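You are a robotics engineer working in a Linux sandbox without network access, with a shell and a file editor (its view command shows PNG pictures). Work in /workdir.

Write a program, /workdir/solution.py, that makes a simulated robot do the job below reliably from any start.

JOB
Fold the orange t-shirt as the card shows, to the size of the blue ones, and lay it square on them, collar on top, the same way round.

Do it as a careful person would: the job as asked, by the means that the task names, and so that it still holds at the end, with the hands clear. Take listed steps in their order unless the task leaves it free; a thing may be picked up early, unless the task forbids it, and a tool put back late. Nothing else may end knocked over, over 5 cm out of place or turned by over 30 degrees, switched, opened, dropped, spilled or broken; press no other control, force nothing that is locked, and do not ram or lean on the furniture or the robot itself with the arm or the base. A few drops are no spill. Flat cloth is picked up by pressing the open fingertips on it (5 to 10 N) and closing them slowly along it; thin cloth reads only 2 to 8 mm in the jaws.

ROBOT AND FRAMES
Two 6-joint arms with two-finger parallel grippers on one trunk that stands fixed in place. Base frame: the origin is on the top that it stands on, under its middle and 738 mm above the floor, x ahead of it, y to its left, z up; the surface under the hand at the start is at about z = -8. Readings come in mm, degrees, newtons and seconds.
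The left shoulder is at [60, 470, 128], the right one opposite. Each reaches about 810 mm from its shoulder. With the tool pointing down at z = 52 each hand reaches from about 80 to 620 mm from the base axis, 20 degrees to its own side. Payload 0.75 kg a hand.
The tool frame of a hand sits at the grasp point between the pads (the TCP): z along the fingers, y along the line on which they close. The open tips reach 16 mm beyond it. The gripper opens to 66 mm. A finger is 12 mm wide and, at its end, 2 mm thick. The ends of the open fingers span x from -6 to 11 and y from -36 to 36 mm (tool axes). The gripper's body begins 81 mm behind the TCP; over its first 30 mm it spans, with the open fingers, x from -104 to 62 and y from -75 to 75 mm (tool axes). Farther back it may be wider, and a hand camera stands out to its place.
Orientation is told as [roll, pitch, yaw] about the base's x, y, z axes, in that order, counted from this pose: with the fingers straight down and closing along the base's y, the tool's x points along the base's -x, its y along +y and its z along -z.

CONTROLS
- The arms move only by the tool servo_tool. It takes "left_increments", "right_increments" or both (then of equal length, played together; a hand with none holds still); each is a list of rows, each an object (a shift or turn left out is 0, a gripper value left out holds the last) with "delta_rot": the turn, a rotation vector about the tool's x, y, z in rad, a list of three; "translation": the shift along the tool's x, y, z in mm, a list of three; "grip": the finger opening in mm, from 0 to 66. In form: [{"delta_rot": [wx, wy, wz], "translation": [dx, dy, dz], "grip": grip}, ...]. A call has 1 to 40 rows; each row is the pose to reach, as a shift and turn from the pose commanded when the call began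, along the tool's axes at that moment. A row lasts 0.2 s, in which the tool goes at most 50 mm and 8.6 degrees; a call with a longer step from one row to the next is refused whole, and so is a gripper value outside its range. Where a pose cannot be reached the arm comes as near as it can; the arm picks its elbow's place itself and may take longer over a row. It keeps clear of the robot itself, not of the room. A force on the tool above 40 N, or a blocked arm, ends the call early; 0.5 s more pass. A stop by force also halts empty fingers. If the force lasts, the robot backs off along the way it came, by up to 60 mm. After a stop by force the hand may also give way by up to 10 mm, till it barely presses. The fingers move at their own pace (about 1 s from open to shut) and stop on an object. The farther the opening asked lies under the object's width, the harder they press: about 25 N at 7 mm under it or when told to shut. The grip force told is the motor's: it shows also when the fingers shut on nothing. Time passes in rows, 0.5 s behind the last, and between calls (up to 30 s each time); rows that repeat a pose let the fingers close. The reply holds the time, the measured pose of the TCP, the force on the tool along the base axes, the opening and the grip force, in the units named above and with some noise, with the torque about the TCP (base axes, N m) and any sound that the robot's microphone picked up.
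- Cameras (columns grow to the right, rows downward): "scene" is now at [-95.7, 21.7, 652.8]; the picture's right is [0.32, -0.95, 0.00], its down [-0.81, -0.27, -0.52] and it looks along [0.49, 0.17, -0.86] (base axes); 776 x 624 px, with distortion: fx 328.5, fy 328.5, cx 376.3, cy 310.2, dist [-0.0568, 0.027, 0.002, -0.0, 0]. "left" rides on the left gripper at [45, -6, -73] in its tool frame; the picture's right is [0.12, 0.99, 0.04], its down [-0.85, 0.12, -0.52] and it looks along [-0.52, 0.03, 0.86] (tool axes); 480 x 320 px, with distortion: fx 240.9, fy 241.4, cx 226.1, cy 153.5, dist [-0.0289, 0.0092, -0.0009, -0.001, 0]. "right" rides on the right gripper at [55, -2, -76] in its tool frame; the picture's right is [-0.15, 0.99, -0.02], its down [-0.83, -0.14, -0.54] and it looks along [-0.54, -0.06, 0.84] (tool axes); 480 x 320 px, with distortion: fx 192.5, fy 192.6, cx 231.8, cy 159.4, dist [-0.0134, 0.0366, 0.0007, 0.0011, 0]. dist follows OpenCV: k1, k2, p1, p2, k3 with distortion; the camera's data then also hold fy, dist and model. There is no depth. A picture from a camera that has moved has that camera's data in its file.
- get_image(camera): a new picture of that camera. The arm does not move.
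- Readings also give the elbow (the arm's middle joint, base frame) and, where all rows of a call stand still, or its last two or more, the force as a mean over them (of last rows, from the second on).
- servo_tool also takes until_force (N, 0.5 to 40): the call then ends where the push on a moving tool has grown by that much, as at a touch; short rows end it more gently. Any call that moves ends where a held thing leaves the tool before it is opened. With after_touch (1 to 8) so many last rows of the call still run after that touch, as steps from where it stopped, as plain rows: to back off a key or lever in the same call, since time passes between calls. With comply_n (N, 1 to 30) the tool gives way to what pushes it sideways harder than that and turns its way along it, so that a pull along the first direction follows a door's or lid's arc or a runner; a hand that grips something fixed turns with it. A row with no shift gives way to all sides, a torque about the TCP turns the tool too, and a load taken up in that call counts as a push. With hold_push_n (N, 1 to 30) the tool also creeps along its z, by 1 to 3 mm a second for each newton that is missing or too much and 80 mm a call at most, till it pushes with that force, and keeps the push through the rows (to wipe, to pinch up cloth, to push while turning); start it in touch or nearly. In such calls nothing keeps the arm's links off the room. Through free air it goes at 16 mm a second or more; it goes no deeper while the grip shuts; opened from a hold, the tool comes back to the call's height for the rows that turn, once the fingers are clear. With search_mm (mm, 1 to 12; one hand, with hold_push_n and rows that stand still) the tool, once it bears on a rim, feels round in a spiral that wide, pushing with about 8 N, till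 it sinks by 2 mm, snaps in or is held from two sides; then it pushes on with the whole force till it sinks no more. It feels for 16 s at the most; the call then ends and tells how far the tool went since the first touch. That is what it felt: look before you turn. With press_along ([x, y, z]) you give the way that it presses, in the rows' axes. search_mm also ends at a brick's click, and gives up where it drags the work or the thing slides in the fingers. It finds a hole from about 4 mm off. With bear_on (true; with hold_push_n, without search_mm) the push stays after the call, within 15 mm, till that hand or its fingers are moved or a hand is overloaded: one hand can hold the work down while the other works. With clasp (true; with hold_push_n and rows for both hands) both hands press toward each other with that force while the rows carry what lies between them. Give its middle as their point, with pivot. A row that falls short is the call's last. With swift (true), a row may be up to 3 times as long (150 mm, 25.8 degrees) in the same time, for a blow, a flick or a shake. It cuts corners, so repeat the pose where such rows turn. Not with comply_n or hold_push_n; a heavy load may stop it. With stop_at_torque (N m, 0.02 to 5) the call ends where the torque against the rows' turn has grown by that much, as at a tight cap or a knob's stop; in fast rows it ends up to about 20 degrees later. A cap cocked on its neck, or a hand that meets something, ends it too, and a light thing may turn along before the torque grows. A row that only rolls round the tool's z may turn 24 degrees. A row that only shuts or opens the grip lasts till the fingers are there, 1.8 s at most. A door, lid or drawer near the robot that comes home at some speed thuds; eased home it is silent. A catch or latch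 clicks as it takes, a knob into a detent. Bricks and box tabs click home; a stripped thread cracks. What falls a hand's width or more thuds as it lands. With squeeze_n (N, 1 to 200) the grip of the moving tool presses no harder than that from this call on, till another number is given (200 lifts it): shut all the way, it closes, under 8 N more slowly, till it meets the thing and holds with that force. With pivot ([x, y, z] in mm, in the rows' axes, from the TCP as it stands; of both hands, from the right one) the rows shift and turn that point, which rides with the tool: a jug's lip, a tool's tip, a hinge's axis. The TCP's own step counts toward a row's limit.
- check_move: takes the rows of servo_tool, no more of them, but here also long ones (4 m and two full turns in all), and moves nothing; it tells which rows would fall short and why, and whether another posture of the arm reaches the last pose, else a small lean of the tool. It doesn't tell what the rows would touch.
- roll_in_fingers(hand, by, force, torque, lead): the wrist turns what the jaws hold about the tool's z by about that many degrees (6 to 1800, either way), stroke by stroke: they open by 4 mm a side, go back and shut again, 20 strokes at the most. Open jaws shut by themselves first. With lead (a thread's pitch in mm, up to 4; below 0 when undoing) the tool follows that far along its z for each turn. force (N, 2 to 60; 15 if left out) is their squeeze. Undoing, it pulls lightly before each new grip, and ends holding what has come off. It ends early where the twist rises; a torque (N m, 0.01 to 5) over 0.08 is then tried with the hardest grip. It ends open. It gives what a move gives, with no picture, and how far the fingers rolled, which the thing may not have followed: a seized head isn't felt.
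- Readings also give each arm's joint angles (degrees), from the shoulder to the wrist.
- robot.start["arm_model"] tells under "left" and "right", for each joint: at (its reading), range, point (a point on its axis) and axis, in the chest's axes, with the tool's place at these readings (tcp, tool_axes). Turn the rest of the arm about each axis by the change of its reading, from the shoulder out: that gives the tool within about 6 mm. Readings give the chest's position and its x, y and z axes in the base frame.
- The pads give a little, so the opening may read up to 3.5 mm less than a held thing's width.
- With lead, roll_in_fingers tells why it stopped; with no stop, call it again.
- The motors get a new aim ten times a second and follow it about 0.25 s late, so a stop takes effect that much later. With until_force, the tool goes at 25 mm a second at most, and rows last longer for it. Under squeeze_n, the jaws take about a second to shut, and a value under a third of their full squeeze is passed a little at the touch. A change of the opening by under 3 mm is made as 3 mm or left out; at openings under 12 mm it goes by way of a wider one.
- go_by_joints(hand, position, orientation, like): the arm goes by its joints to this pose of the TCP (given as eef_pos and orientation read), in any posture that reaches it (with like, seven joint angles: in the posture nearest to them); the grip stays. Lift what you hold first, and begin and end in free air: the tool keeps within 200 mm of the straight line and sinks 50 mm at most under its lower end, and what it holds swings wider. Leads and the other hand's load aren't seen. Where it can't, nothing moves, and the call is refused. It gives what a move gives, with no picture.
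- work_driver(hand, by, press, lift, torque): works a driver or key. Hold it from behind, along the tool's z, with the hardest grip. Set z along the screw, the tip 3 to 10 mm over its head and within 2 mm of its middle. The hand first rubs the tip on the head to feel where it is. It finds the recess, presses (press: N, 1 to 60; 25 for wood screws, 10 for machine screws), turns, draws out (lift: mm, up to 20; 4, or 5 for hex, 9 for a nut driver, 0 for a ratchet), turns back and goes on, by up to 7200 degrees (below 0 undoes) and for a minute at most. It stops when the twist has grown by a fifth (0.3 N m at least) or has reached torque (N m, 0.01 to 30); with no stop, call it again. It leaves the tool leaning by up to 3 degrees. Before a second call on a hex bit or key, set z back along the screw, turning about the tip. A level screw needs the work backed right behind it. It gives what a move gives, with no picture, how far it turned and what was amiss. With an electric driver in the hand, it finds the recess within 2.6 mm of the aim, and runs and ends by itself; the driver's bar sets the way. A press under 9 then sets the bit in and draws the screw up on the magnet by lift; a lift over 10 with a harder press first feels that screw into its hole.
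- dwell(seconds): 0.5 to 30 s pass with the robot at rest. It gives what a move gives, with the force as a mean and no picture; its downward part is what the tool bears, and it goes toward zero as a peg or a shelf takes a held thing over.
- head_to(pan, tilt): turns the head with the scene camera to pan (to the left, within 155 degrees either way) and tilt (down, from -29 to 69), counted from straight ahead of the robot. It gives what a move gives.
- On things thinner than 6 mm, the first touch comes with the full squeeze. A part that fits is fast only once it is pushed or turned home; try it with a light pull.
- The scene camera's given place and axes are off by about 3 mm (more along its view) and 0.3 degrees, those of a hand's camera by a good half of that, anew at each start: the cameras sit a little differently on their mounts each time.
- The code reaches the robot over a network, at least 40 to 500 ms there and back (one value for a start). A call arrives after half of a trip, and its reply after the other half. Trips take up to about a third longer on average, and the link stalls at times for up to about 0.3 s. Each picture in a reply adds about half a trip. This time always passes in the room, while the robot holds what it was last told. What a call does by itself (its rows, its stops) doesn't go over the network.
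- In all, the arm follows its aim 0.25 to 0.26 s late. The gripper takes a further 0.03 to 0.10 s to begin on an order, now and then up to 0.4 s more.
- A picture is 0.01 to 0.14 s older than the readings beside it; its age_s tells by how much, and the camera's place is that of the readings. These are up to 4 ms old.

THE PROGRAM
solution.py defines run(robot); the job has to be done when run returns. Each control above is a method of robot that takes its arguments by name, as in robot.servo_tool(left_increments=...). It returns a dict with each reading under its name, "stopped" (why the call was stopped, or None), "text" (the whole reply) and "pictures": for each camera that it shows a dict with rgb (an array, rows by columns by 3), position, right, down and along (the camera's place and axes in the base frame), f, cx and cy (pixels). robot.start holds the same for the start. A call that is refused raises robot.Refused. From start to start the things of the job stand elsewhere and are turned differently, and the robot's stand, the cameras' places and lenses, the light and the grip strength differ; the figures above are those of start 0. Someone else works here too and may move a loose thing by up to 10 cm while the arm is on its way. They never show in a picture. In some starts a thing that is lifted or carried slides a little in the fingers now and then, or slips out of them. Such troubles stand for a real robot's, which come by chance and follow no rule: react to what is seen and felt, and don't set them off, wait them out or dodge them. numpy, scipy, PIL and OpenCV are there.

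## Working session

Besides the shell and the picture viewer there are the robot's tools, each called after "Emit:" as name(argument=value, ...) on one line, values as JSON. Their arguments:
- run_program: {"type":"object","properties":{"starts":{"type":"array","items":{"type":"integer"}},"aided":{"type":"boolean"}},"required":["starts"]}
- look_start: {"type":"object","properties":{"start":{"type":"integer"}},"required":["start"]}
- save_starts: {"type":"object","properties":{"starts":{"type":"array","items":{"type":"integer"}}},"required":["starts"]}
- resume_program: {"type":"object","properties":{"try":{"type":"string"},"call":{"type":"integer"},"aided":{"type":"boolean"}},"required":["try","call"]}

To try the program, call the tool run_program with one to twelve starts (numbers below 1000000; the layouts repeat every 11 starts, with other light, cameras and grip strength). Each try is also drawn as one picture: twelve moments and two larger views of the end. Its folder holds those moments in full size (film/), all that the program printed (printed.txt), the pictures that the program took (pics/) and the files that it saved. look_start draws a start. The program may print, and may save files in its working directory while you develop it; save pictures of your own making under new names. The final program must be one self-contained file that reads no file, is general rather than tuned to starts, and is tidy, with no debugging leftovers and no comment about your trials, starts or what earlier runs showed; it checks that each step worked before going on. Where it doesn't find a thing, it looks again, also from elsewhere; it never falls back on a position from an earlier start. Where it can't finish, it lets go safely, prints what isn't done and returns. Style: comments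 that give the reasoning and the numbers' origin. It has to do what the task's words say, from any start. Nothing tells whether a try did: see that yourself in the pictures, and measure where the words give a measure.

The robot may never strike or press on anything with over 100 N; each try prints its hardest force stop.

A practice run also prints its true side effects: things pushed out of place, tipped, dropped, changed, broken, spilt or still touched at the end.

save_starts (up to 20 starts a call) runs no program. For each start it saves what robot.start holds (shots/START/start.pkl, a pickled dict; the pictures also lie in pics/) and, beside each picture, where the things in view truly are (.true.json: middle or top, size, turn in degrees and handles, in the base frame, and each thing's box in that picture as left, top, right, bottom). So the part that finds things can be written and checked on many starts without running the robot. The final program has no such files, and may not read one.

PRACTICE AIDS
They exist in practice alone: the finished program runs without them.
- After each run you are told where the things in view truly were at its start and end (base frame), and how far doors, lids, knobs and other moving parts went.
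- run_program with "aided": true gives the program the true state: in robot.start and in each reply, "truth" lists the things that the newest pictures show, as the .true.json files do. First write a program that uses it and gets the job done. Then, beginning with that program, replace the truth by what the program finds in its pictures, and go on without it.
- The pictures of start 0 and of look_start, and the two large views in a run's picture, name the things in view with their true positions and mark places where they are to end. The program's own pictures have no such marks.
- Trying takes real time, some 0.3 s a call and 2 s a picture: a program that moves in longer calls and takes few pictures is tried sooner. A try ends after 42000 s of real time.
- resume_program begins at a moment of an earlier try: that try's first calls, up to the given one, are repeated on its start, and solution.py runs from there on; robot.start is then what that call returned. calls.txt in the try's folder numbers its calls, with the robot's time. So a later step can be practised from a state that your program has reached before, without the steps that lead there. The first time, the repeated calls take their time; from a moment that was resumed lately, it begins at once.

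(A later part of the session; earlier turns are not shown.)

```bash
cd /workdir && cat src/70_stacking.py; cat dev/build.sh dev/exp6.py
```

```text
# ---------------------------------------------------------------------------
# Step 4 of the card: turn it over, onto the pile.
# ---------------------------------------------------------------------------

FOLD_GRIP = 32.0    # a shallower grip on the fold misses the side flaps inside it


class Stacking(Folding):
    def slide_packet(self, goal, wanted):
        """Slides the folded shirt aside and turns it to a heading.  The two fingertips
        pin all its layers together in its middle, so that it keeps its shape."""
        hand = HANDS[self.side < 0]
        shirt = self.look(14)
        packet = squared(shirt.mask, 0)
        turn = wrap(wanted - heading(packet.along) - 90 * self.side) + 90 * self.side
        log('slide', packet.middle, heading(packet.along), packet.width, packet.length, '->', goal, wanted)  #DEV
        arm = heading(outward(hand, (packet.middle + goal) / 2))
        yaw = arm + wrap(heading(packet.across) + turn / 2 - arm, 180) - turn / 2
        aims = [np.array([*(packet.middle + share * (goal - packet.middle)), self.floor[hand] + 7, yaw + share * turn, 0, 0, 66])
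                for share in np.linspace(0, 1, 7)]
        self.travel({hand: changed(aims[0], z=TRAVEL_Z)})
        self.hover({hand: aims[0]}, 55)
        self.check_unmoved(shirt)
        depth = 16 * give(hand, aims[0]) + self.press({hand: aims[0]}, 16)[hand]
        self.arms.go(*[{hand: changed(aim, by=[0, 0, depth - 16 * give(hand, aim)]), "step": 30} for aim in aims],
                     {}, {hand: changed(aims[-1], z=80)})
        self.park([hand])

    def swap_places(self):
        """Slides the packet aside and the pile into the middle.  Turning the packet over will swap its ends,
        so it is left pointing against the pile."""
        along = self.lengthwise()
        self.attempt(self.slide_packet, np.array([280, 190 * self.side]), heading(-along), tries=1)
        self.slide_pile(Frame([305 - 20 * along[0], -60 * self.side], along),
                        lambda way, turn: np.linalg.norm(way) < 25 and abs(turn) < 12)

    def holding(self, frame, spots, back, z, pitch=0, step=40):
        """A leg with the hands over their spots (u, v) in a frame, so much nearer to its collar and pointing toward that."""
        return {**{hand: pitched(facing(hand, frame.place(u + back, v), self.floor[hand] + z, -np.sign(v) * frame.across, 0),
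                                 pitch * frame.along) for hand, (u, v) in spots.items()}, "step": step}

    def take_packet(self, leeway):
        """Takes the packet by its fold with both hands.  Returns it and the hands' spots (u, v) on it."""
        pile, shirt = self.pile, self.look(20)
        packet = squared(shirt.mask, heading(-pile.along))
        self.check_size(packet, pile.width - PACKET_SPREAD, pile.length - 6, leeway + 5)
        grips = end_grips(packet, FOLD_GRIP)
        spots = {hand: packet.local(grip.point) for hand, grip in grips.items()}
        self.pinch(shirt, grips, lift=14, aims=self.holding(packet, spots, 0, 0))
        if min(map(self.arms.opening, HANDS)) < 4 - leeway / 8:    # all eight layers read 5 to 7.5 mm
            raise Trouble("a hand has caught only some of the fold's layers")
        return packet, spots

    def laying_legs(self, spots, shift):
        """Cloth does not slide on cloth, so the loose ends come down from above, where they are to stay, and the fold
        follows in an arc.  They hang 195 mm below the hands and 20 to 45 mm ahead of them.  The legs count from the
        pile's edge at the collar, shifted along u."""
        return [self.holding(self.pile, spots, self.pile.length + shift - FOLD_GRIP - ahead, z, pitch)
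                for ahead, z, pitch in ((-45, 270, 0), (-22, 242, 0), (-17, 212, 0), (42, 216, 0), (90, 202, 8),
                                        (143, 156, 20), (177, 103, 28), (191, PILE_HEIGHT + 24, 28))]

    def lay_on_pile(self, packet, spots):
        """Hangs the packet up by its fold and lays it down with the other face up, the collar first."""
        arms, pile = self.arms, self.pile
        # 3 mm outward each keep the fold taut.
        spots = {hand: (u, v + 3 * np.sign(v)) for hand, (u, v) in spots.items()}
        arms.go(*[self.holding(packet, spots, *leg, step=32) for leg in ((25, 90), (90, 170), (120, 215), (120, 270))])
        self.check_hold(HANDS)
        spots = {hand: (FOLD_GRIP, -v) for hand, (u, v) in spots.items()}
        legs = self.laying_legs(spots, 0)
        arms.go(*legs[:2])    # the pause after a call lets the swing die down
        arms.go(*legs[2:])
        self.check_hold(HANDS)
        miss = collar(*pile.local(self.look(PILE_HEIGHT + 3).points))[0] - pile.length
        log('miss', miss)  #DEV
        if abs(miss) > 13:
            # With the same grip it comes down in the same way again, so it is peeled off and laid further on.
            # The fold then moves as much as the collar, so only a part of the miss is made up.
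            again = self.laying_legs(spots, np.clip(-0.65 * miss, -25, 25))
            arms.go(*legs[-2:2:-1], *again[:2])
            arms.go(*again[2:])
            self.check_hold(HANDS)
        self.let_go(HANDS, away={hand: -22 * pile.along for hand in HANDS})
        self.stacked = True

    def judge(self, leeway):
        """Raises Trouble unless the shirt lies on the pile as the card asks; 3 of its 17 mm are kept for errors of seeing."""
        pile, shirt = self.pile, self.look(PILE_HEIGHT + 3)
        u, v = pile.local(shirt.points)
        top, neck = collar(u, v)
        points = u.max() - top - COLLAR_POINTS
        # A thick edge that faces away from the camera is seen at its top, 15 mm higher.
        u, v = pile.local(places(shirt.mask & Shirt(shirt.picture, shirt.z + 15).mask))
        borders = border(u, v, 25, top - 35), border(u, -v, 25, top - 35), border(v, -u, -60, 60)
        left, right, fold = map(np.median, borders)
        width = pile.width - 3    # sliding has drawn the top blue shirt in a little
        edges = max(abs(top - pile.length), abs(fold), *(abs(side - width / 2).max() for side in borders[:2]))
        faults = {"its edges are off the pile's": edges - 14,
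                  "it is not of the blue ones' size": max(abs(left + right - width), abs(top + fold - pile.length)) - 14,
                  "a part of it sticks out": max(v.max() - left, -v.min() - right, -u.min() - fold, points) - 10,
                  "its collar is not in the middle": abs(neck - (left - right) / 2) - 14,
                  "its front is not smooth": (5000 - len(shirt.white_print())) / 100}
        log('judge', np.array([top - pile.length, fold, left, right, neck]), len(shirt.white_print()), np.array(list(faults.values())))  #DEV
        log(tm(self.robot.T, self.robot.B))  #DEV
        worst = max(faults, key=faults.get)
        if faults[worst] > leeway:
            raise Trouble(worst)


# ---------------------------------------------------------------------------
# The job.  Cloth falls differently each time, so a shirt that has not come out
# neatly is taken up and folded again.
# ---------------------------------------------------------------------------

LAST_ROUND = 1900    # s; a round takes about 330, and the first one to begin after this is the last


class Job(Stacking):
    def fold_and_stack(self):
        """Returns why the shirt does not lie neatly on the pile in the end, or None if it does."""
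        for number in itertools.count():
            time = self.arms.reply["time_s"]
            last = time > LAST_ROUND or number > 15
            leeway = np.clip((time - 500) / 200, 0, 8)    # from the card's 17 mm to the 25 that still count as neat
            log('ROUND', number, time, leeway)  #DEV
            try:
                if number:
                    self.uncover_pile()
                self.clear_table()
                self.spread_out()
                self.fold(leeway + 30 * last)
                self.swap_places()
                self.lay_on_pile(*self.attempt(self.take_packet, leeway + 30 * last, tries=2))
                self.judge(leeway)
                return None
            except (Trouble, self.robot.Refused) as trouble:
                log('RETRY', trouble)  #DEV
                self.recover()
                if last:
                    return str(trouble)

    def put_pile_back(self):
        """It may end 50 mm and 30 degrees off; about half of that is kept for errors of seeing."""
        if not self.stacked:
            self.uncover_pile()
        self.slide_pile(self.home, lambda way, turn: np.linalg.norm(way) < 22 and abs(turn) < 14)
        log(tm(self.robot.T, self.robot.B))  #DEV
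        if self.stacked and len(self.look(PILE_HEIGHT + 15).white_print()) < 3500:
            raise Trouble("the orange shirt has been rumpled on the way")


def run(robot):
    job = Job(robot)
    robot = job.robot = job.arms.robot = Spy(robot); robot.job = job; job.cap = CAP; mock_hooks(job, robot)  #DEV
    undone = "the orange shirt is not folded"
    try:
        job.attempt(job.survey)
        why = job.fold_and_stack()
        if why:
            print(f"Not done: the orange shirt does not lie neatly on the pile: {why}.")
        undone = "the pile is not back in its place as it should be"
        job.put_pile_back()
    except (Trouble, robot.Refused) as trouble:
        with suppress(Trouble, robot.Refused):
            job.recover()
        print(f"Not done: {undone}: {trouble}.")
    except SystemExit: log('CAP')  #DEV
#!/bin/sh
cd /workdir && cat src/*.py dev/trace.py dev/ids.py $1 > solution.py
CAP = 420
```

```bash
cd /workdir && sed -n 1,60p src/40_handling.py; cat src/45_pushing.py
```

```text
# ---------------------------------------------------------------------------
# Handling cloth: the moves that all steps of the job are made of.
# ---------------------------------------------------------------------------

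TRAVEL_Z = 115.0    # fingertips at this height pass over the heap and the pile
HEAD_TILT = 54      # so the scene camera shows the whole table
FRICTION = 4.0      # N that a sinking hand reads in free air

# Where the fingertips meet on the cloth and how they get there.  In a scoop the inner finger pins
# the cloth down at that point, and the outer one comes along the table in the direction of closing.
Grip = namedtuple("Grip", "point closing opening scoop")


def corner_grip(shirt, tip, depth=14, opening=44):
    """The fingers straddle a corner and pleat up all its layers.  The less cloth
    stands out beyond the grip, the less can stay folded over when it is laid down."""
    out = shirt.pointing(tip)
    return Grip(tip - depth * out, left_of(out), opening, False)


def edge_grip(edge, inward, depth):
    """The fingers take an edge by its two faces, which leaves no pleat in it."""
    return Grip(edge + depth * inward, inward, min(depth + 16, 66), True)


def opened(aim, grip):
    """The aim from which the open fingers close on a grip.  In a scoop they are tilted by 7 degrees,
    so that the outer finger is on the table when the inner one is on a few layers of cloth."""
    line = left_of(toward(aim[3]))
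    inward = grip.scoop * line * np.sign(line @ grip.closing)
    return changed(aim, by=at(-inward * grip.opening / 2, 0), lean=aim[4:6] + 7 * inward, grip=grip.opening)


def postures(hand, grip, z):
    """Ways to take a grip, as (cost, aim, balls), the best first.  Only a lean about the closing line keeps
    the fingertips level; beyond 32 degrees the hand's camera or motor comes too near the table."""
    arm, found = heading(outward(hand, grip.point)), []
    # A corner can be pleated up from any direction; a scoop has to cross its edge.
    slack = 45 if grip.scoop else 90
    for off, flip, lean in itertools.product(range(-slack, slack + 1, 15), (90, -90), range(-32, 33, 8)):
        yaw = arm + wrap(heading(grip.closing) + off + flip - arm)
        aim = np.array([*grip.point, z, yaw, *(lean * toward(yaw)), 0.0])
        # At the end of its reach the hand has to make do with half of a scoop's tilt.
        tests = (changed((aim + opened(aim, grip)) / 2, by=[0, 0, -5]), changed(aim, by=[0, 0, 15]), aim)
        if abs(yaw - arm) < 125 and all(elbow(hand, test) is not None for test in tests):
            body = balls(hand, aim)
            if mast_gap(body) > MARGIN:
                found.append((abs(off) + 0.6 * abs(lean) + 0.1 * abs(yaw - arm), aim, body))
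    return sorted(found, key=lambda way: way[0])


def best_postures(ways):
    """Of each hand's postures, the aims of the cheapest pair in which the hands clear each other, or None."""
    for left, right in sorted(itertools.product(*ways), key=lambda pair: pair[0][0] + pair[1][0])[:4000]:
        if gap(left[2], right[2]) > MARGIN:
            return {"left": left[1], "right": right[1]}
    return None


def lowest_corner(aim):
# ---------------------------------------------------------------------------
# Sliding the pile.  Only the middle of the table is within reach of both hands,
# and both the folding and the laying need it.  So the pile is slid aside, then
# to the middle, and at last, with the shirt on it, back to where it stood.
# ---------------------------------------------------------------------------

MM_PER_DEGREE = 2.5    # a corner of the pile is 140 mm from its middle
# A thing that slides on a table turns by d / r^2 per mm, where the force passes its middle by d.
GYRATION = 75.0        # that r for the pile: the mean radius of its underside

# A push on the side whose inward normal has the heading face, at a point of the pile, which shifts and turns
# the pile so much; all in the pile's axes, from its middle.
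Push = namedtuple("Push", "face contact shift turn")


def possible_pushes(pile):
    """Pushes in which the pile follows two fingertips without slipping."""
    pushes = []
    for face, slant, lever in itertools.product((0, 90, 180, 270), range(-28, 29, 7), range(-36, 37, 6)):
        depth, half = np.roll([pile.length, pile.width], face // 90) / 2
        aside = -(lever + depth * toward(slant)[1]) / toward(slant)[0]
        for length in range(20, 360, 15):
            turn = np.degrees(lever * length / GYRATION**2)
            if abs(aside) < half - 48 and abs(turn) < 55:    # both fingers stay off the corners
                pushes.append(Push(face, aside * toward(face + 90) - depth * toward(face),
                                   length * toward(face + slant + turn / 2), turn))
    return pushes


def pushed(pile, push, share):
    """The pile's axes, from its middle, after a share of a push."""
    start = Frame(pile.middle, pile.along)
    return Frame(start.place(*(share * push.shift)), toward(heading(pile.along) + share * push.turn))


def still_to_go(frame, goal):
    return np.array([*frame.local(goal.origin), MM_PER_DEGREE * wrap(heading(goal.along) - heading(frame.along))])


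def trespass(points):
    """By how much points come too near the trunk's foot, the arms' base plates or the table's far edge."""
    x, y = points.T
    return max((60 - np.hypot(x, y)).max(), np.minimum(185 - x, abs(y) - 350).max(), x.max() - 530, 0)


class Pushing(Handling):
    home = None        # where the pile has to end, from its middle
    stacked = False    # whether the orange shirt lies on it
    turned = None      # by how much a push has turned it since it was last seen; None if there was no push

    def see_pile(self):
        """Finds the pile anew.  If someone has moved it from its place before the robot did, that is its place now."""
        before = self.pile
        if self.stacked:
            angle = heading(before.along) + (self.turned or 0)
            self.pile = self.search(lambda picture: find_stack(picture, self.table, angle), "the pile")
        else:
            self.pile = self.search(lambda picture: find_pile(picture, self.table), "the pile")
        log('pile', self.pile.middle, heading(self.pile.along), self.pile.width, self.pile.length)  #DEV
        if before is not None:    # its size is best seen before it is touched
            self.pile.resize(before.length, before.width)
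        if before is None or (self.turned is None and dist(before.middle, self.home.origin) < 1):
            self.home = Frame(self.pile.middle, self.pile.along)
        self.turned = None

    def push_aims(self, push, hand, lean):
        """A hand's aims for a push, from 25 mm short of the pile on; None if its arm cannot follow them."""
        aims, yaw = [], heading(self.pile.along) + push.face
        arm = heading(outward(hand, pushed(self.pile, push, 0.5).place(*push.contact)))
        yaw = arm + wrap(yaw + push.turn / 2 - arm, 180) - push.turn / 2
        # The soft pile yields by 6 mm.  The tips stay below the lowest shirt's middle, or they would ride up on it.
        for share, ahead, height in ((0, -25, 10), (0, 2, 10), (1 / 3, 6, 5), (2 / 3, 6, 5), (1, 6, 5)):
            z = self.floor[hand] + height + 0.2 * lean    # a leaning finger's corner is that much lower
            frame = pushed(self.pile, push, share)
            normal = toward(heading(frame.along) + push.face)
            aims.append(np.array([*(frame.place(*push.contact) + ahead * normal), z,
                                  yaw + share * push.turn, *(lean * normal), 66.0]))
            if elbow(hand, aims[-1]) is None:
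                return None
        return aims if all(mast_gap(balls(hand, aim)) > MARGIN for aim in aims) else None

    def plan_push(self, goal):
        """The push that gets the pile nearest to a goal, or to where one more push would get it there."""
        pile, pushes = self.pile, possible_pushes(self.pile)
        effects = np.array([[*push.shift, MM_PER_DEGREE * push.turn] for push in pushes])
        rests = np.array([still_to_go(pushed(pile, push, 1), goal) for push in pushes])
        costs = (cKDTree(np.vstack([effects, np.zeros(3)])).query(rests)[0] + 0.6 * np.linalg.norm(rests, axis=1)
                 + 0.03 * np.linalg.norm(effects, axis=1))
        rim = [(u * pile.length / 2, v * pile.width / 2) for u, v in itertools.product((-1, 0, 1), repeat=2)]

        def nearness(frame, points):
            return trespass(np.array([frame.place(*point) for point in points]))

        allowed = 5 + max(nearness(frame, rim) for frame in (Frame(pile.middle, pile.along), goal))
        for push in (pushes[index] for index in np.argsort(costs)[:1500]):
            fingers = [push.contact - 25 * toward(push.face) + side * 35 * toward(push.face + 90) for side in (1, -1)]
            if all(nearness(pushed(pile, push, share), rim + fingers) <= allowed for share in (0, 0.35, 0.7, 1)):
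                # The fingers lean forward, so that they touch only the lowest shirt.
                for lean, hand in itertools.product((22, 30, 14), HANDS):
                    aims = self.push_aims(push, hand, lean)
                    if aims:
                        return push, hand, aims
        raise Trouble("no hand can push the pile that way")

    def sweep(self, hand, aims, turn):
        """Takes a hand along aims that move the pile, and makes up on the way for what the soft arm sags and trails."""
        self.travel({hand: changed(aims[0], z=TRAVEL_Z)})
        # The hand may hide a part of the pile, but nothing of it may show beside where it was.
        now = places(pile_patch(self.picture(), self.table, self.stacked))[::10]
        if np.count_nonzero(cKDTree(self.pile.points).query(now)[0] > 15) > 60:
            raise Trouble("the pile is not where it was seen")
        self.turned = turn
        lag = np.array([0, 0, 4.0])
        for index, aim in enumerate(aims):
            self.arms.go({hand: changed(aim, by=lag), "step": 35})
            lag = np.clip(lag + [0.6, 0.6, 1] * (aim - self.arms.measured(hand))[:3], [-12, -12, -2 if index else 4], [12, 12, 20])
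        self.arms.go({hand: changed(self.arms.aim[hand], by=at(-aims[-1][4:6], 15))}, {hand: changed(self.arms.aim[hand], by=at(-aims[-1][4:6], 90))})
        self.park([hand])

    def push_pile(self, goal):
        push, hand, aims = self.plan_push(goal)
        log('push', hand, push.face, push.contact, '->', pushed(self.pile, push, 1).origin, heading(pushed(self.pile, push, 1).along))  #DEV
        self.sweep(hand, aims, push.turn)

    def drag_pile(self, goal):
        """Draws the bare pile along an arc, by two fingertips pressed lightly into its top."""
        pile, hand = self.pile, HANDS[self.side > 0]
        way, turn = goal.origin - pile.middle, wrap(heading(goal.along) - heading(pile.along))
        if abs(turn) > 0.35 * np.linalg.norm(way) + 8:    # twisted on the spot, the shirts would shift on each other
            way, turn = way + [0, -120 * self.side], turn / 2
        start = toward(heading(way) - turn / 2)
        lever = np.clip(GYRATION**2 * np.radians(turn) / max(np.linalg.norm(way), 1), -45, 45)
        spot = 15 * start - lever * left_of(start)
        arm = heading(outward(hand, pile.middle + way / 2))
        yaw = arm + wrap(heading(way) - arm, 180) - turn / 2
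        log('drag', hand, way, turn)  #DEV
        aims = []
        for share in np.linspace(0, 1, 3 + int(np.linalg.norm(way) / 90)):
            chord = share * np.linalg.norm(way) * np.sinc(share * turn / 360) / np.sinc(turn / 360)
            point = (pile.middle + chord * toward(heading(start) + share * turn / 2)
                     + np.linalg.norm(spot) * toward(heading(spot) + share * turn))
            aims.append(clear_of_mast(hand, np.array([*point, self.floor[hand] + 22, yaw + share * turn, 0, 0, 66])))
        self.sweep(hand, aims, turn)

    def slide_pile(self, goal, arrived):
        """Slides the pile toward a goal until a function of the shift and turn still to go says that it has arrived."""
        for _ in range(9):
            self.see_pile()
            if arrived(goal.origin - self.pile.middle, wrap(heading(goal.along) - heading(self.pile.along))):
                return
            with suppress(Trouble):
                self.attempt(self.push_pile if self.stacked else self.drag_pile, goal, tries=1)
        raise Trouble("the pile does not get to where it is slid")
```

```bash
cd /workdir && cat src/50_spreading.py; cat dev/trace.py; cat dev/ov.sh; cat dev/b15.py
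```

```text
# ---------------------------------------------------------------------------
# Step 1 of the card: face down, spread flat.
# ---------------------------------------------------------------------------

HEM_X = 136.0    # the spread shirt reaches from here, just before the trunk, to the end of the arms' common reach


class Spreading(Pushing):
    side = 1    # the side of the table, 1 for the left, on which the pile does not stand

    def feel_table(self):
        """Sets both hands down on bare spots, a little deeper each time, till the table holds them up."""
        colours = level_map(self.picture(), 0.0)
        room = ndimage.distance_transform_edt(~(largest(is_orange(colours)) | largest(is_blue(colours))))
        aims = {}
        for hand in HANDS:
            spots = np.array([(x, y * SIDE[hand]) for y in (130, 200, 270, 340) for x in (440, 480, 330, 140)], float)
            spot = spots[np.argmax(np.minimum(value_at(room, spots), 60))]
            aims[hand] = changed(parked(hand), to=at(spot, 0), yaw=heading(outward(hand, spot)), grip=20)
        aims = self.hover(aims, 20)
        for z in range(-2, -40, -5):
            self.arms.go({**{hand: changed(aim, z=z) for hand, aim in aims.items()}, "step": 8})
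            self.floor = {hand: self.arms.measured(hand)[2] for hand in HANDS}
            if min(self.floor.values()) > z + 1.5:
                break
        self.table = float(np.mean(list(self.floor.values())))
        self.park()

    def survey(self):
        for hand in HANDS:
            self.arms.jump(hand, parked(hand))
        self.robot.head_to(pan=0, tilt=HEAD_TILT)
        self.feel_table()
        self.see_pile()
        self.side = 1 if self.pile.middle[1] < 0 else -1

    def lengthwise(self):
        """Both hands can lay the shirt only along x; of the two ways, the one nearer to the pile's own."""
        return np.array([np.sign(self.home.along[0]) or 1.0, 0.0])

    def clear_table(self):
        """Slides the pile beyond the reach of the spread shirt's sleeves."""
        self.slide_pile(Frame([320, -385 * self.side], self.lengthwise()),
                        lambda *_: (self.side * self.pile.points[:, 1]).max() < -262)

    def grab(self, hand, spot, height):
        """Takes a handful of loose cloth at this height above the table."""
        aim = changed(parked(hand), to=at(spot, self.floor[hand] + height), yaw=heading(outward(hand, spot)))
        self.arms.go({hand: changed(aim, z=140)}, {hand: aim, "step": 35},
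                     *[{hand: changed(aim, by=[0, 0, -1.2 * k], grip=0)} for k in (1, 2, 3, 4, 5)],
                     {hand: changed(aim, z=200, grip=0)}, squeeze_n=20)
        self.check_hold([hand])

    def put_aside(self, spot, height):
        """Lifts the shirt clear of the pile and trails it out on the free side of the table."""
        hand = "left" if spot[1] + 120 * self.side > 0 else "right"
        self.grab(hand, spot, height)
        self.arms.go({hand: self.carried(hand, at(spot, 420))}, {hand: self.carried(hand, [310, 160 * self.side, 380])},
                     {hand: self.carried(hand, [310, self.side * (330 if SIDE[hand] == self.side else 190), 45]), "step": 45})
        self.let_go([hand])

    def uncover_pile(self):
        """Takes the shirt off the pile if it lies on it, with a grip that stays above or well beside the blue shirts."""
        self.stacked = False
        for deeper in range(4):
            points = self.look(PILE_HEIGHT).points[::10]
            away = cKDTree(self.pile.points).query(points)[0]
            on, beside = points[away < 2], points[away > 60]
            if len(on) < 150:
                return
            part, height = (on, PILE_HEIGHT + 17 - 2 * deeper) if len(on) > len(beside) else (beside, 22 - 8 * deeper)
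            log('uncover', len(on), len(beside), height)  #DEV
            with suppress(Trouble):
                self.attempt(self.put_aside, part[dist(part, part.mean(0)).argmin()], height, tries=1)
        raise Trouble("the orange shirt does not come off the pile")

    def draw_out(self, height):
        """Takes a heap in its middle at this height and drags it away from the pile, so that an end of the shirt trails."""
        middle, side = self.look(height - 10).points.mean(0), self.side
        hand = "left" if middle[1] + 30 * side > 0 else "right"
        self.grab(hand, middle, height)
        self.arms.go({hand: self.carried(hand, [310, -70 * side, 370])},
                     {hand: self.carried(hand, [310, side * (250 if SIDE[hand] == side else 190), 45]), "step": 45})
        self.let_go([hand])
        return "heap"

    def pass_on(self, hand):
        """Lets the shirt hang from one hand, trails its lowest point on the table and takes that with the other."""
        arms, other = self.arms, OTHER[hand]
        if arms.aim[other][6] == 0:
            aside = arms.aim[hand][:2] + 50 * SIDE[hand] * unit(self.span())
            arms.go({hand: self.carried(hand, at(aside, 330))},
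                    {hand: self.carried(hand, at(aside, 420)), other: changed(arms.aim[other], grip=50)})
        arms.go({hand: self.carried(hand, [285, -60 * SIDE[hand], 520]), other: parked(other)}, {},
                {hand: self.carried(hand, [300, 205 * SIDE[hand], 250]), "step": 40})
        self.check_hold([hand])
        shirt = self.look()
        self.pinch(shirt, {other: corner_grip(shirt, shirt.farthest([0, SIDE[other]]), 17)})

    def lay_diagonally(self, shirt, turn):
        """From any grip the lowest point is a far end of the shirt, so passing it on ends with one hand at a
        corner of the hem and the other at the opposite shoulder.  Laid down so, it shows a third corner."""
        for angle in turn - 90 * self.side + np.array([0, 45, -45, 90, -90, 135, -135, 180]):
            tip = shirt.farthest(toward(angle))
            hand = "left" if tip[1] + 100 * toward(angle)[1] > 0 else "right"
            grips = {hand: corner_grip(shirt, tip, 17)}
            if self.stances(grips):
                break
        self.pinch(shirt, grips)
        self.pass_on(hand)
        self.pass_on(OTHER[hand])
        y = 25 * self.side
        self.arms.go(self.pair([340, y], 340, 400))
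        width = self.stretch(480)
        self.arms.go(self.pair([450, y], 310, width), {**self.pair([180, y], 30, width), "step": 45})
        self.let_go(HANDS)
        return "diagonal"

    def two_grips(self, shirt, left, right, depth):
        """Grips of the left and the right hand on these two corners, or None if the arms would have to cross."""
        grips = {hand: edge_grip(point, -shirt.pointing(point), depth) for hand, point in zip(HANDS, (left, right))}
        return grips if abs(wrap(heading(left - right) - 90)) < 140 and self.stances(grips) else None

    def hang(self, shirt, grips, width):
        """Lets the shirt hang from two grips that are at most this far apart.  Returns their distance."""
        self.pinch(shirt, grips)
        self.lift_pair(np.array([340, 0]), 455)
        return self.stretch(width)

    def lay_by_hem(self, shirt, grips):
        """Lays the shirt toward the robot; the side that faced the robot comes to lie underneath."""
        arms = self.arms
        width = self.hang(shirt, grips, 292)
        self.robot.snap()  #DEV
        # The corners unbend best from fingers that close nearly along their diagonals.
        arms.go({hand: self.carried(hand, [480, SIDE[hand] * width / 2, 460], wrap(90 - arms.aim[hand][3], 180) - 30 * SIDE[hand])
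                 for hand in HANDS})
        # The collar comes down about 30 mm too far out, and the last of the way draws the shirt smooth.
        arms.go(*[{**self.pair([x, 0], z, width), "step": step}
                  for x, z, step in ((600, 460, 28), (590, 415, 30), (HEM_X + 80, 50, 45), (HEM_X, 18, 30))])
        self.let_go(HANDS, away={hand: np.array([-12, 15 * SIDE[hand]]) for hand in HANDS})
        return "hem"

    def lay_by_shoulders(self, shirt, grips):
        """Lays the shirt so that its hem lies open and, once taken up, leaves the front facing the robot."""
        width = self.hang(shirt, grips, 275)
        if len(self.look(200).white_print()) > 300:
            # The front faces the robot already.  Sideways on, the hands can swap sides and so keep it that way.
            angle, legs = 90 - 90 * self.side, [(300, -110, 430), (290, 215, 130), (290, 215, 60)]
        else:
            angle, legs = 90, [(520, 0, 445), (200, 0, 100), (140, 0, 45)]
        log('shoulders', angle)  #DEV
        self.lift_pair(np.array([legs[0][0], self.side * legs[0][1]]), legs[0][2], angle)
        self.arms.go(*[{**self.pair([x, self.side * y], z, width, angle), "step": 42} for x, y, z in legs[1:]])
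        self.let_go(HANDS)
        return "shoulders" if angle == 90 else "sideways"

    def lay_anew(self, shirt, pattern, done):
        """Takes the next step toward the spread shirt and returns its name; done lists the steps so far."""
        if shirt.area < 45000 and done[-1:] != ["heap"] and done[-2:] != ["failed"] * 2:
            return self.draw_out(20 if done else 48)    # a loose heap stands 60 to 90 mm high
        hem, shoulders = pattern.hem, pattern.shoulders
        # Taken straight, the hem keeps the upper side up; taken crosswise, it turns the shirt over.
        straight, crosswise = (hem.left, hem.right), (hem.right, hem.left)
        if done[-1:] == ["sideways"]:
            hem_ways = [straight]
        elif pattern.face_up or done[-1:] == ["shoulders"]:
            hem_ways = [crosswise]
        else:
            hem_ways = [straight, crosswise]
        if done[-3:] == ["hem"] * 3:
            hem_ways = []
        stuck = done[-2:] == ["failed"] * 2 or (len(done) > 6 and "diagonal" not in done[-7:])
        if pattern.score > 22 and shirt.area > 70000 and not stuck:
            for most in (55, 100):
                for lay, corners, ways in ((self.lay_by_hem, hem, hem_ways),
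                                           (self.lay_by_shoulders, shoulders, [sorted(shoulders[:2], key=lambda point: -point[1])])):
                    for way in ways if corners.miss < most and dist(corners.left, corners.right) > 150 else ():
                        # A shallow grip leaves the corner smooth, but it may miss a rumpled one.
                        grips = self.two_grips(shirt, *way, 34 if done[-1:] == ["failed"] else 21)
                        if grips:
                            return lay(shirt, grips)
        return self.lay_diagonally(shirt, (0, 0, 50, -50)[len(done) % 4])

    def spread_out(self):
        done = []
        for _ in range(16):
            shirt = self.look()
            pattern = Pattern(shirt)
            log('pattern', shirt.area, float(pattern.score), heading(pattern.along), 'hem', pattern.hem.miss, 'sh', pattern.shoulders.miss, 'up', pattern.face_up)  #DEV
            if shirt.area > 120000 and abs(heading(pattern.along)) < 20 and len(shirt.white_print()) < 300:
                spread = Spread(shirt)
                log('spread', spread.origin, heading(spread.along), 'w', spread.width, 'l', spread.length, 'sl', spread.sleeve, 'miss', spread.missing)  #DEV
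                # A smooth shirt measures about 310 by 418 mm; a sleeve that reaches under 168 mm may be tucked under.
                fault = max(294 - spread.width, 408 - spread.length, 168 - spread.sleeve, spread.missing - 16)
                if fault <= 2 * max(done.count("hem") - 2, 0) and dist(spread.origin, [HEM_X + 10, 0]) < 48:
                    return
            if self.arms.reply['time_s'] > self.cap: raise SystemExit  #DEV
            try:
                done.append(self.attempt(self.lay_anew, shirt, pattern, done, tries=1))
            except Trouble:
                done.append("failed")
            log('STEP', done[-1])  #DEV
        raise Trouble("the shirt does not come to lie spread out")




# ===== development tracing (not part of the final program) =====
import pickle as _pickle, time as _time, sys as _sys
np.set_printoptions(precision=1, suppress=True, linewidth=220)
_LOG = open('log.txt', 'w', buffering=1)
def log(*a): _LOG.write(' '.join(f'{x:.2f}' if isinstance(x, float) else str(x) for x in a) + '\n')
class Spy:
    def __init__(s, robot):
        s.r = robot; s.start = robot.start; s.Refused = robot.Refused; s.n = 0; s.t0 = _time.time(); s.T = None; s.B = s.Bs = None; s.shots = []; s.job = None; s.marks = []; s.see(robot.start)
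    def see(s, o):
        for th in o.get('truth') or []:
            if 'orange' in th['name']: s.T = th
        b = [th for th in o.get('truth') or [] if 'blue' in th['name']]
        if b: s.B = max(b, key=lambda t: t['top_z']); s.Bs = [np.array(t['centre']).astype(int).tolist() for t in b]
    def __getattr__(s, name):
        def call(**kw):
            f = _sys._getframe(1); st = []
            while f and f.f_code.co_name not in ('run', '<module>'):
                if f.f_code.co_name not in ('go', '_play', 'do', 'attempt', 'picture', 'look', 'snap', 'work', '<lambda>', 'spread_step'): st.append(f.f_code.co_name)
                f = f.f_back
            tag = '.'.join(st[:3][::-1])
            try: o = getattr(s.r, name)(**kw)
            except s.Refused as e: log('REFUSED', tag, e); raise
            s.n += 1; s.see(o)
            line = f"{s.n} t={o.get('time_s')} r={_time.time()-s.t0:.0f} {name[:5]} {tag}"
            for h in HANDS:
                if name != 'check_move' and (h + '_increments' in kw or kw.get('hand') == h):
                    a = Arms.__new__(Arms); a.reply = o
                    line += f" | {h[0]} {a.measured(h)} g{o[h+'_grip_force']:.0f} F{np.round(o[h+'_ft_force']).astype(int)}"
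            if name == 'get_image':
                p = o['pictures'][kw['camera']]
                s.shots.append(dict(tag=tag, n=s.n, cam=kw['camera'], pic={k: v for k, v in p.items() if k != 'rgb'}, T=s.T, B=s.B, marks=[],
                                    st={h: v.copy() for h, v in s.job.arms.aim.items()}, z=getattr(s.job, 'table', -5), yc=getattr(s.job, 'lane', 0),
                                    job={k: v for k, v in vars(s.job).items() if isinstance(v, (int, float, str, dict))}))
                s.save()
                if s.T and kw['camera'] == 'scene': line += f" {np.array(s.T['own_corners'] + [s.T['neck']]).astype(int).tolist()} open {s.T['lies_open']} top {s.T['top_z']} B {s.Bs}"
            log(' '.join(line.split()))
            extra = [x for x in o['text'].split('\n') if x and not x.startswith(('time_s', 'left_', 'right_', 'chest', 'head', 'left joints', 'right joints', 'stops so', 'picture'))]
            if extra and name != 'get_image': log('   TEXT', extra)
            return o
        return call
    def note(s, *a):
        log('   note', *a); s.shots[-1]['note'] = a; s.save()
    def snap(s, *cams):
        for c in cams or ['scene']: s.get_image(camera=c); s.shots[-1]['snap'] = True; s.save()
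    def save(s): _pickle.dump(s.shots, open('shots.pkl', 'wb'))
    def mark(s, *pts):
        sc = [x for x in s.shots if x['cam'] == 'scene' and not x.get('snap')]
        if sc: sc[-1]['marks'].append(np.array([np.asarray(p, float)[:2] for p in pts])); s.save()
def mock_hooks(job, robot):
    if type(robot.r).__name__ != 'Mock': return
    plan, see, st = job.sweep, job.see_pile, []
    def plan2(hand, aims, turn):
        plan(hand, aims, turn); a = aims[1 if aims[0][2] < job.table + 19 else 0]
        st[:] = [Frame(a[:2], [1, 0]), Frame(aims[-1][:2], toward(turn))]
    def see2():
        if st:
            m = robot.r; mv = lambda p: [*st[1].place(*st[0].local(np.array(p[:2]))), p[2]]
            for t in m.blue: t['corners'] = [mv(c) for c in t['corners']]; t['centre'] = mv(t['centre'])
            m.pilepoly = np.array(m.blue[1]['corners'], np.float32)[:, :2]
            if job.stacked: m.X = np.array([mv(p) for p in m.X])
            st.clear()
        see()
    slide = job.slide_packet
    def slide2(goal, wanted, angle=0):
        slide(goal, wanted); m = robot.r; A, B = Frame((m.X.min(0) + m.X.max(0))[:2] / 2, toward(angle)), Frame(goal, toward(wanted))
        m.X = np.array([[*B.place(*A.local(p[:2])), p[2]] for p in m.X])
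    job.sweep, job.see_pile, job.slide_packet = plan2, see2, slide2
def tm(T,B):
    if not T or not B: return "B[?]"
    c=np.array(B['corners'])[:,:2]; n=np.array(T['neck'][:2]); o=np.argsort(-np.linalg.norm(c-n,axis=1))
    s=c[o[:2]].mean(0); a=c[o[2:]].mean(0)-s; a/=np.linalg.norm(a); R=np.array([a,[-a[1],a[0]]])
    f=lambda P:[tuple(int(round(x)) for x in R@(np.array(p[:2])-s)) for p in P]
    return f"B{sorted(f(B['corners']))} O{sorted(f(T['corners']))} neck{f([T['neck']])[0]} hem{f(T['own_corners'][:2])} sl{f(T['own_corners'][2:])} top{T['top_z']-B['centre'][2]:.0f}".replace(', ',',')
#!/bin/sh
# ov.sh RUN starts... : overview of logs
r=$1; shift
for s in $@; do echo "== $s"; grep -h "^TROUBLE\|^GAP\|^STEP\|^pattern\|^spread\|^fold\|^edge\|^size\|^slide\|^push\|^packet\|^GAVE\|^CAP\|^fit\|^B\[\|^hemup\|^RETRY\|^ROUND\|^judge\|^miss\|^uncover" /workdir/runs/${r}_start$s/log.txt | sed -E 's/([0-9])\.[0-9]+/\1/g; s/ +/ /g; s/\[ /[/g; s/\. / /g; s/\.\]/]/g' | cut -c1-150 | tr '\n' ';' | sed 's/;pattern/\npat/g; s/;fold/\nfold/; s/;slide/\nslide/; s/ up False//g'; echo; done
def body(self, robot):
    self.see_pile(); self.pile.resize(213,179.5); self.handled=True
    self.fold(20)
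    self.swap_places()
    self.lay_on_pile(*self.attempt(self.take_packet, 20, tries=2))
    try: self.judge(0)
    except Trouble as e: log('RETRY',e)
    self.uncover_pile()
    self.clear_table()
```

```bash
cd /workdir && ls runs | tail -20; sh dev/ov.sh 051 10; sh dev/ov.sh 052 10; sh dev/ov.sh 050 23 25 26 31 32 | grep -v "^pat" | cut -c1-900; cat dev/r2.sh; cat dev/ld.py
```

```text
053_start0
053_start1
053_start11
053_start15
053_start19
053_start4
053_start8
053_start9
mock_start0
mock_start1
mock_start10
mock_start17
mock_start2
mock_start3
mock_start4
mock_start5
mock_start6
mock_start7
mock_start8
mock_start9
== 10
fold 93 65 0 -108;edge [106 3] 1 [70 78]
fold 121 80 0 135;size [304 10] 0 w 154 l 412 beyond 16;hemup [29 53 ] [38 -61 ] -2;size [425 12] 2 w 157 l 194 beyond 14
slide [425 12] 2 157 194 -> [280 -190] -0;size [278 -188] -0 w 156 l 195 beyond 12;TROUBLE eased right;miss 25;judge [14 20 79 87 2 ] 5926 [12 21 6 -8 -9];B[(-1,-68),(1,68),(196,-90),(201,90)] O[(-1,69),(9,-85),(172,95),(220,-82)] neck(224,8) hem[(149,61),(156,-57)] sl[(153,-37),(112,-33)] top59;RETRY it is not of the blue ones' size;uncover 3366 0 57;
== 10
fold 93 65 0 -108;edge [106 2] 1 [70 79]
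fold 122 80 0 108;size [304 10] -2 w 146 l 414 beyond 13;hemup [46 50] [30 -63] 3;size [425 0] -12 w 180 l 209 beyond 13
slide [425 0] -13 180 209 -> [280 -190] -0;push left 90 [-0 -89] -> [342 65] -176;size [278 -180] -3 w 174 l 210 beyond 17;miss 28;judge [10 18 94 80 -2 ] 5925 [4 15 -0 -5 -9];B[(-3,-70),(3,70),(196,-91),(203,91)] O[(-15,68),(8,-84),(199,96),(228,-75)] neck(223,9) hem[(130,81),(168,-38)] sl[(161,-49),(115,-27)] top50;RETRY it is not of the blue ones' size;uncover 3520 0 57;TROUBLE put_aside the right hand holds nothing;uncover 3515 0 55;push right 270 [-40 89] -> [273 273] 164;push left 270 [16 89] -> [337 387] 176;
== 23
fold 139 55 0 -81;edge [114 3] -1 [90 84 ];fold 147 66 0 81;size [327 1] -0 w 172 l 427 beyond 6 fill 0;hemup [24 56] [27 -57] 0;size [449 4 ] 0 w 186 l 200 beyond 13 fill 0
slide [449 4 ] 0 186 200 -> [280 190] -180;packet [292 175] 161 177 199;fit 22 1 edges [99 102] out [2 7] 14 white 0 0 spine 14;fit -0 -1 edges [100 105] out [3 2] 13 white 5992 [69 -4 ] spine -10;fit 0 -2 edges [99 105] out [3 2] 13 white 5937 [70 -3] spine -26;B[(-1,70),(1,-70),(191,-90),(203,90)] O[(-22,77),(-20,-90),(181,-103),(184,102)] neck(207,-2) hem[(153,42),(128,-98)] sl[(130,30),(135,-27)] top45;
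== 25
fold 81 53 0 -81;edge [111 10] 8 [89 73];fold 107 68 0 108;size [309 35] 11 w 177 l 420 beyond 17 fill 0;hemup [35 62] [9 -51] -5;size [426 56] 18 w 178 l 208 beyond 10 fill 0
slide [427 56] 18 178 208 -> [280 -190] -0;packet [278 -183] 2 176 208;fit -16 -6 edges [89 102] out [3 3] 18 white 4586 [47 -6] spine -22;fit 5 -0 edges [95 100] out [1 4] 19 white 5212 [71 -3] spine -3;fit 5 0 edges [95 98] out [1 4 ] 20 white 5534 [71 -3] spine -9;B[(-2,69),(2,-69),(195,-90),(200,90)] O[(20,89),(23,-89),(206,90),(212,-87)] neck(216,11) hem[(211,58),(162,-81)] sl[(106,-61),(124,35)] top51;
== 26
fold 138 54 0 -81;edge [101 -2] 2 [87 65];TROUBLE fold_right_side the left hand holds nothing;edge [101 -4] 1 [90 67];fold 141 59 0 108;size [316 -4] 2 w 171 l 436 beyond 7 fill 0;TROUBLE fold_hem_up stopped in row 3 (right hand): the force on the tool passed its limit at 41 N (the readings are from after the stop); the commande;TROUBLE fold_hem_up the left hand holds nothing;hemup [33 58] [24 -55] -1;size [437 0] 6 w 179 l 204 beyond 17 fill 0
slide [437 0] 5 179 204 -> [280 190] -180;packet [270 192] 171 179 218;fit -8 4 edges [96 98] out [12 2] 19 white 0 0 spine 99;fit 1 -0 edges [96 101 ] out [6 3] 20 white 0 0 spine 109;fit 3 -1 edges [96 102] out [5 2] 20 white 5874 [82 -3] spine -4;B[(0,-67),(0,67),(190,-90),(201,90)] O[(-1,-91),(-1,79),(184,105),(207,-94)] neck(207,15) hem[(190,82),(165,-45)] sl[(150,29),(114,-41)] top51;
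== 31
fold 98 54 0 -81;edge [106 -10] 5 [89 90];fold 146 61 0 81;size [317 13] 3 w 170 l 425 beyond 14 fill 0;TROUBLE eased ['right'];hemup [35 53] [27 -62] 3;size [431 21] 5 w 183 l 202 beyond 11 fill 0
slide [431 21] 5 182 202 -> [280 -190] -0;packet [279 -185] 5 181 204;fit -2 6 edges [98 95] out [1 6] 16 white 5775 [50 0] spine -23;fit -1 7 edges [99 95] out [1 5] 16 white 5622 [50 2] spine -34;B[(-3,67),(3,-67),(194,-91),(199,91)] O[(-9,86),(11,-105),(192,95),(207,-77)] neck(206,18) hem[(165,36),(147,-81)] sl[(78,-42),(100,-45)] top49;push right 270 [2 90] -> [344 157] -151;push left 0 [-105 15] -> [309 143] -138;push right 270 [41 90] -> [298 187] -139;push left 270 [-8 90] -> [272 216] -124;B[(-6,65),(6,-65),(197,-79),(211,79)] O[(-22,77),(-4,-93),(183,97),(205,-74)] neck(201,21) hem[(161,37),(149,-77)] sl[(77,-42),(101,-45)] top46;
== 32
fold 123 68 0 -81;edge [124 -0] 0 [92 88];fold 103 74 0 81;size [333 2] -2 w 166 l 425 beyond 10 fill 0;TROUBLE eased ['left'];hemup [26 53] [31 -60] 1;size [446 -5] -5 w 166 l 205 beyond 4 fill 0
slide [446 -5] -4 166 204 -> [280 -190] -0;packet [278 -185] -1 168 199;fit -0 -5 edges [88 98] out [1 2] 14 white 4917 [58 -0] spine -15;fit 0 -5 edges [88 98] out [2 1] 14 white 5447 [58 -0] spine -24;B[(-1,-68),(1,68),(193,-90),(200,90)] O[(1,-83),(3,84),(203,82),(205,-95)] neck(209,-5) hem[(183,26),(178,-53)] sl[(125,18),(145,18)] top43;
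#!/bin/sh
# r2.sh res ncol : compact log + shirt-centred pictures of the newest run
cd /workdir; rm -f pics/a.png; d=$(ls -d runs/0* runs/1* 2>/dev/null | sort | tail -1); r=$(basename $d | cut -c1-3); s=$(basename $d | sed 's/.*start//'); echo $d
[ -n "$Q" ] || grep -v "park\|travel\|sweep\|hover\|pinch.search\|see_pile\|get_i [a-z_.]*$" $d/log.txt | sed -E 's/ t=[A-Za-z0-9.]* r=[0-9]* [a-z_]* [a-z_.]*//; s/np.float64//g; s/, /,/g; s/open 0\.[0-9]* //; s/([0-9])\.[0-9]*/\1/g; s/ +/ /g' | cut -c1-175
python3 - $r $s $@ <<'EOP'
import sys; sys.path.insert(0,'/workdir/dev')
from sh2 import *
d=dirs(sys.argv[1],sys.argv[2])[0]
grid([tile(d,{**s,'tag':'','snap':s.get('snap') and s['st']['left'][2]>130},float(sys.argv[3]),(int(sys.argv[5]),)*2 if len(sys.argv)>5 else (150,150),s['T']['centre'],54 if s['T']['centre'][2]>25 else 12) for s in shots(d) if s['T'] and not any(k in s['tag'] for k in('pinch','sweep','see_pile'))],int(sys.argv[4]))
EOP
import sys; sys.path.insert(0,'/workdir/dev')
from sh2 import *
exec(''.join(open(f).read() for f in sorted(glob.glob('/workdir/src/*.py'))))
def log(*a): print(*[round(float(x),1) if isinstance(x,(float,np.floating)) else x for x in a])
```

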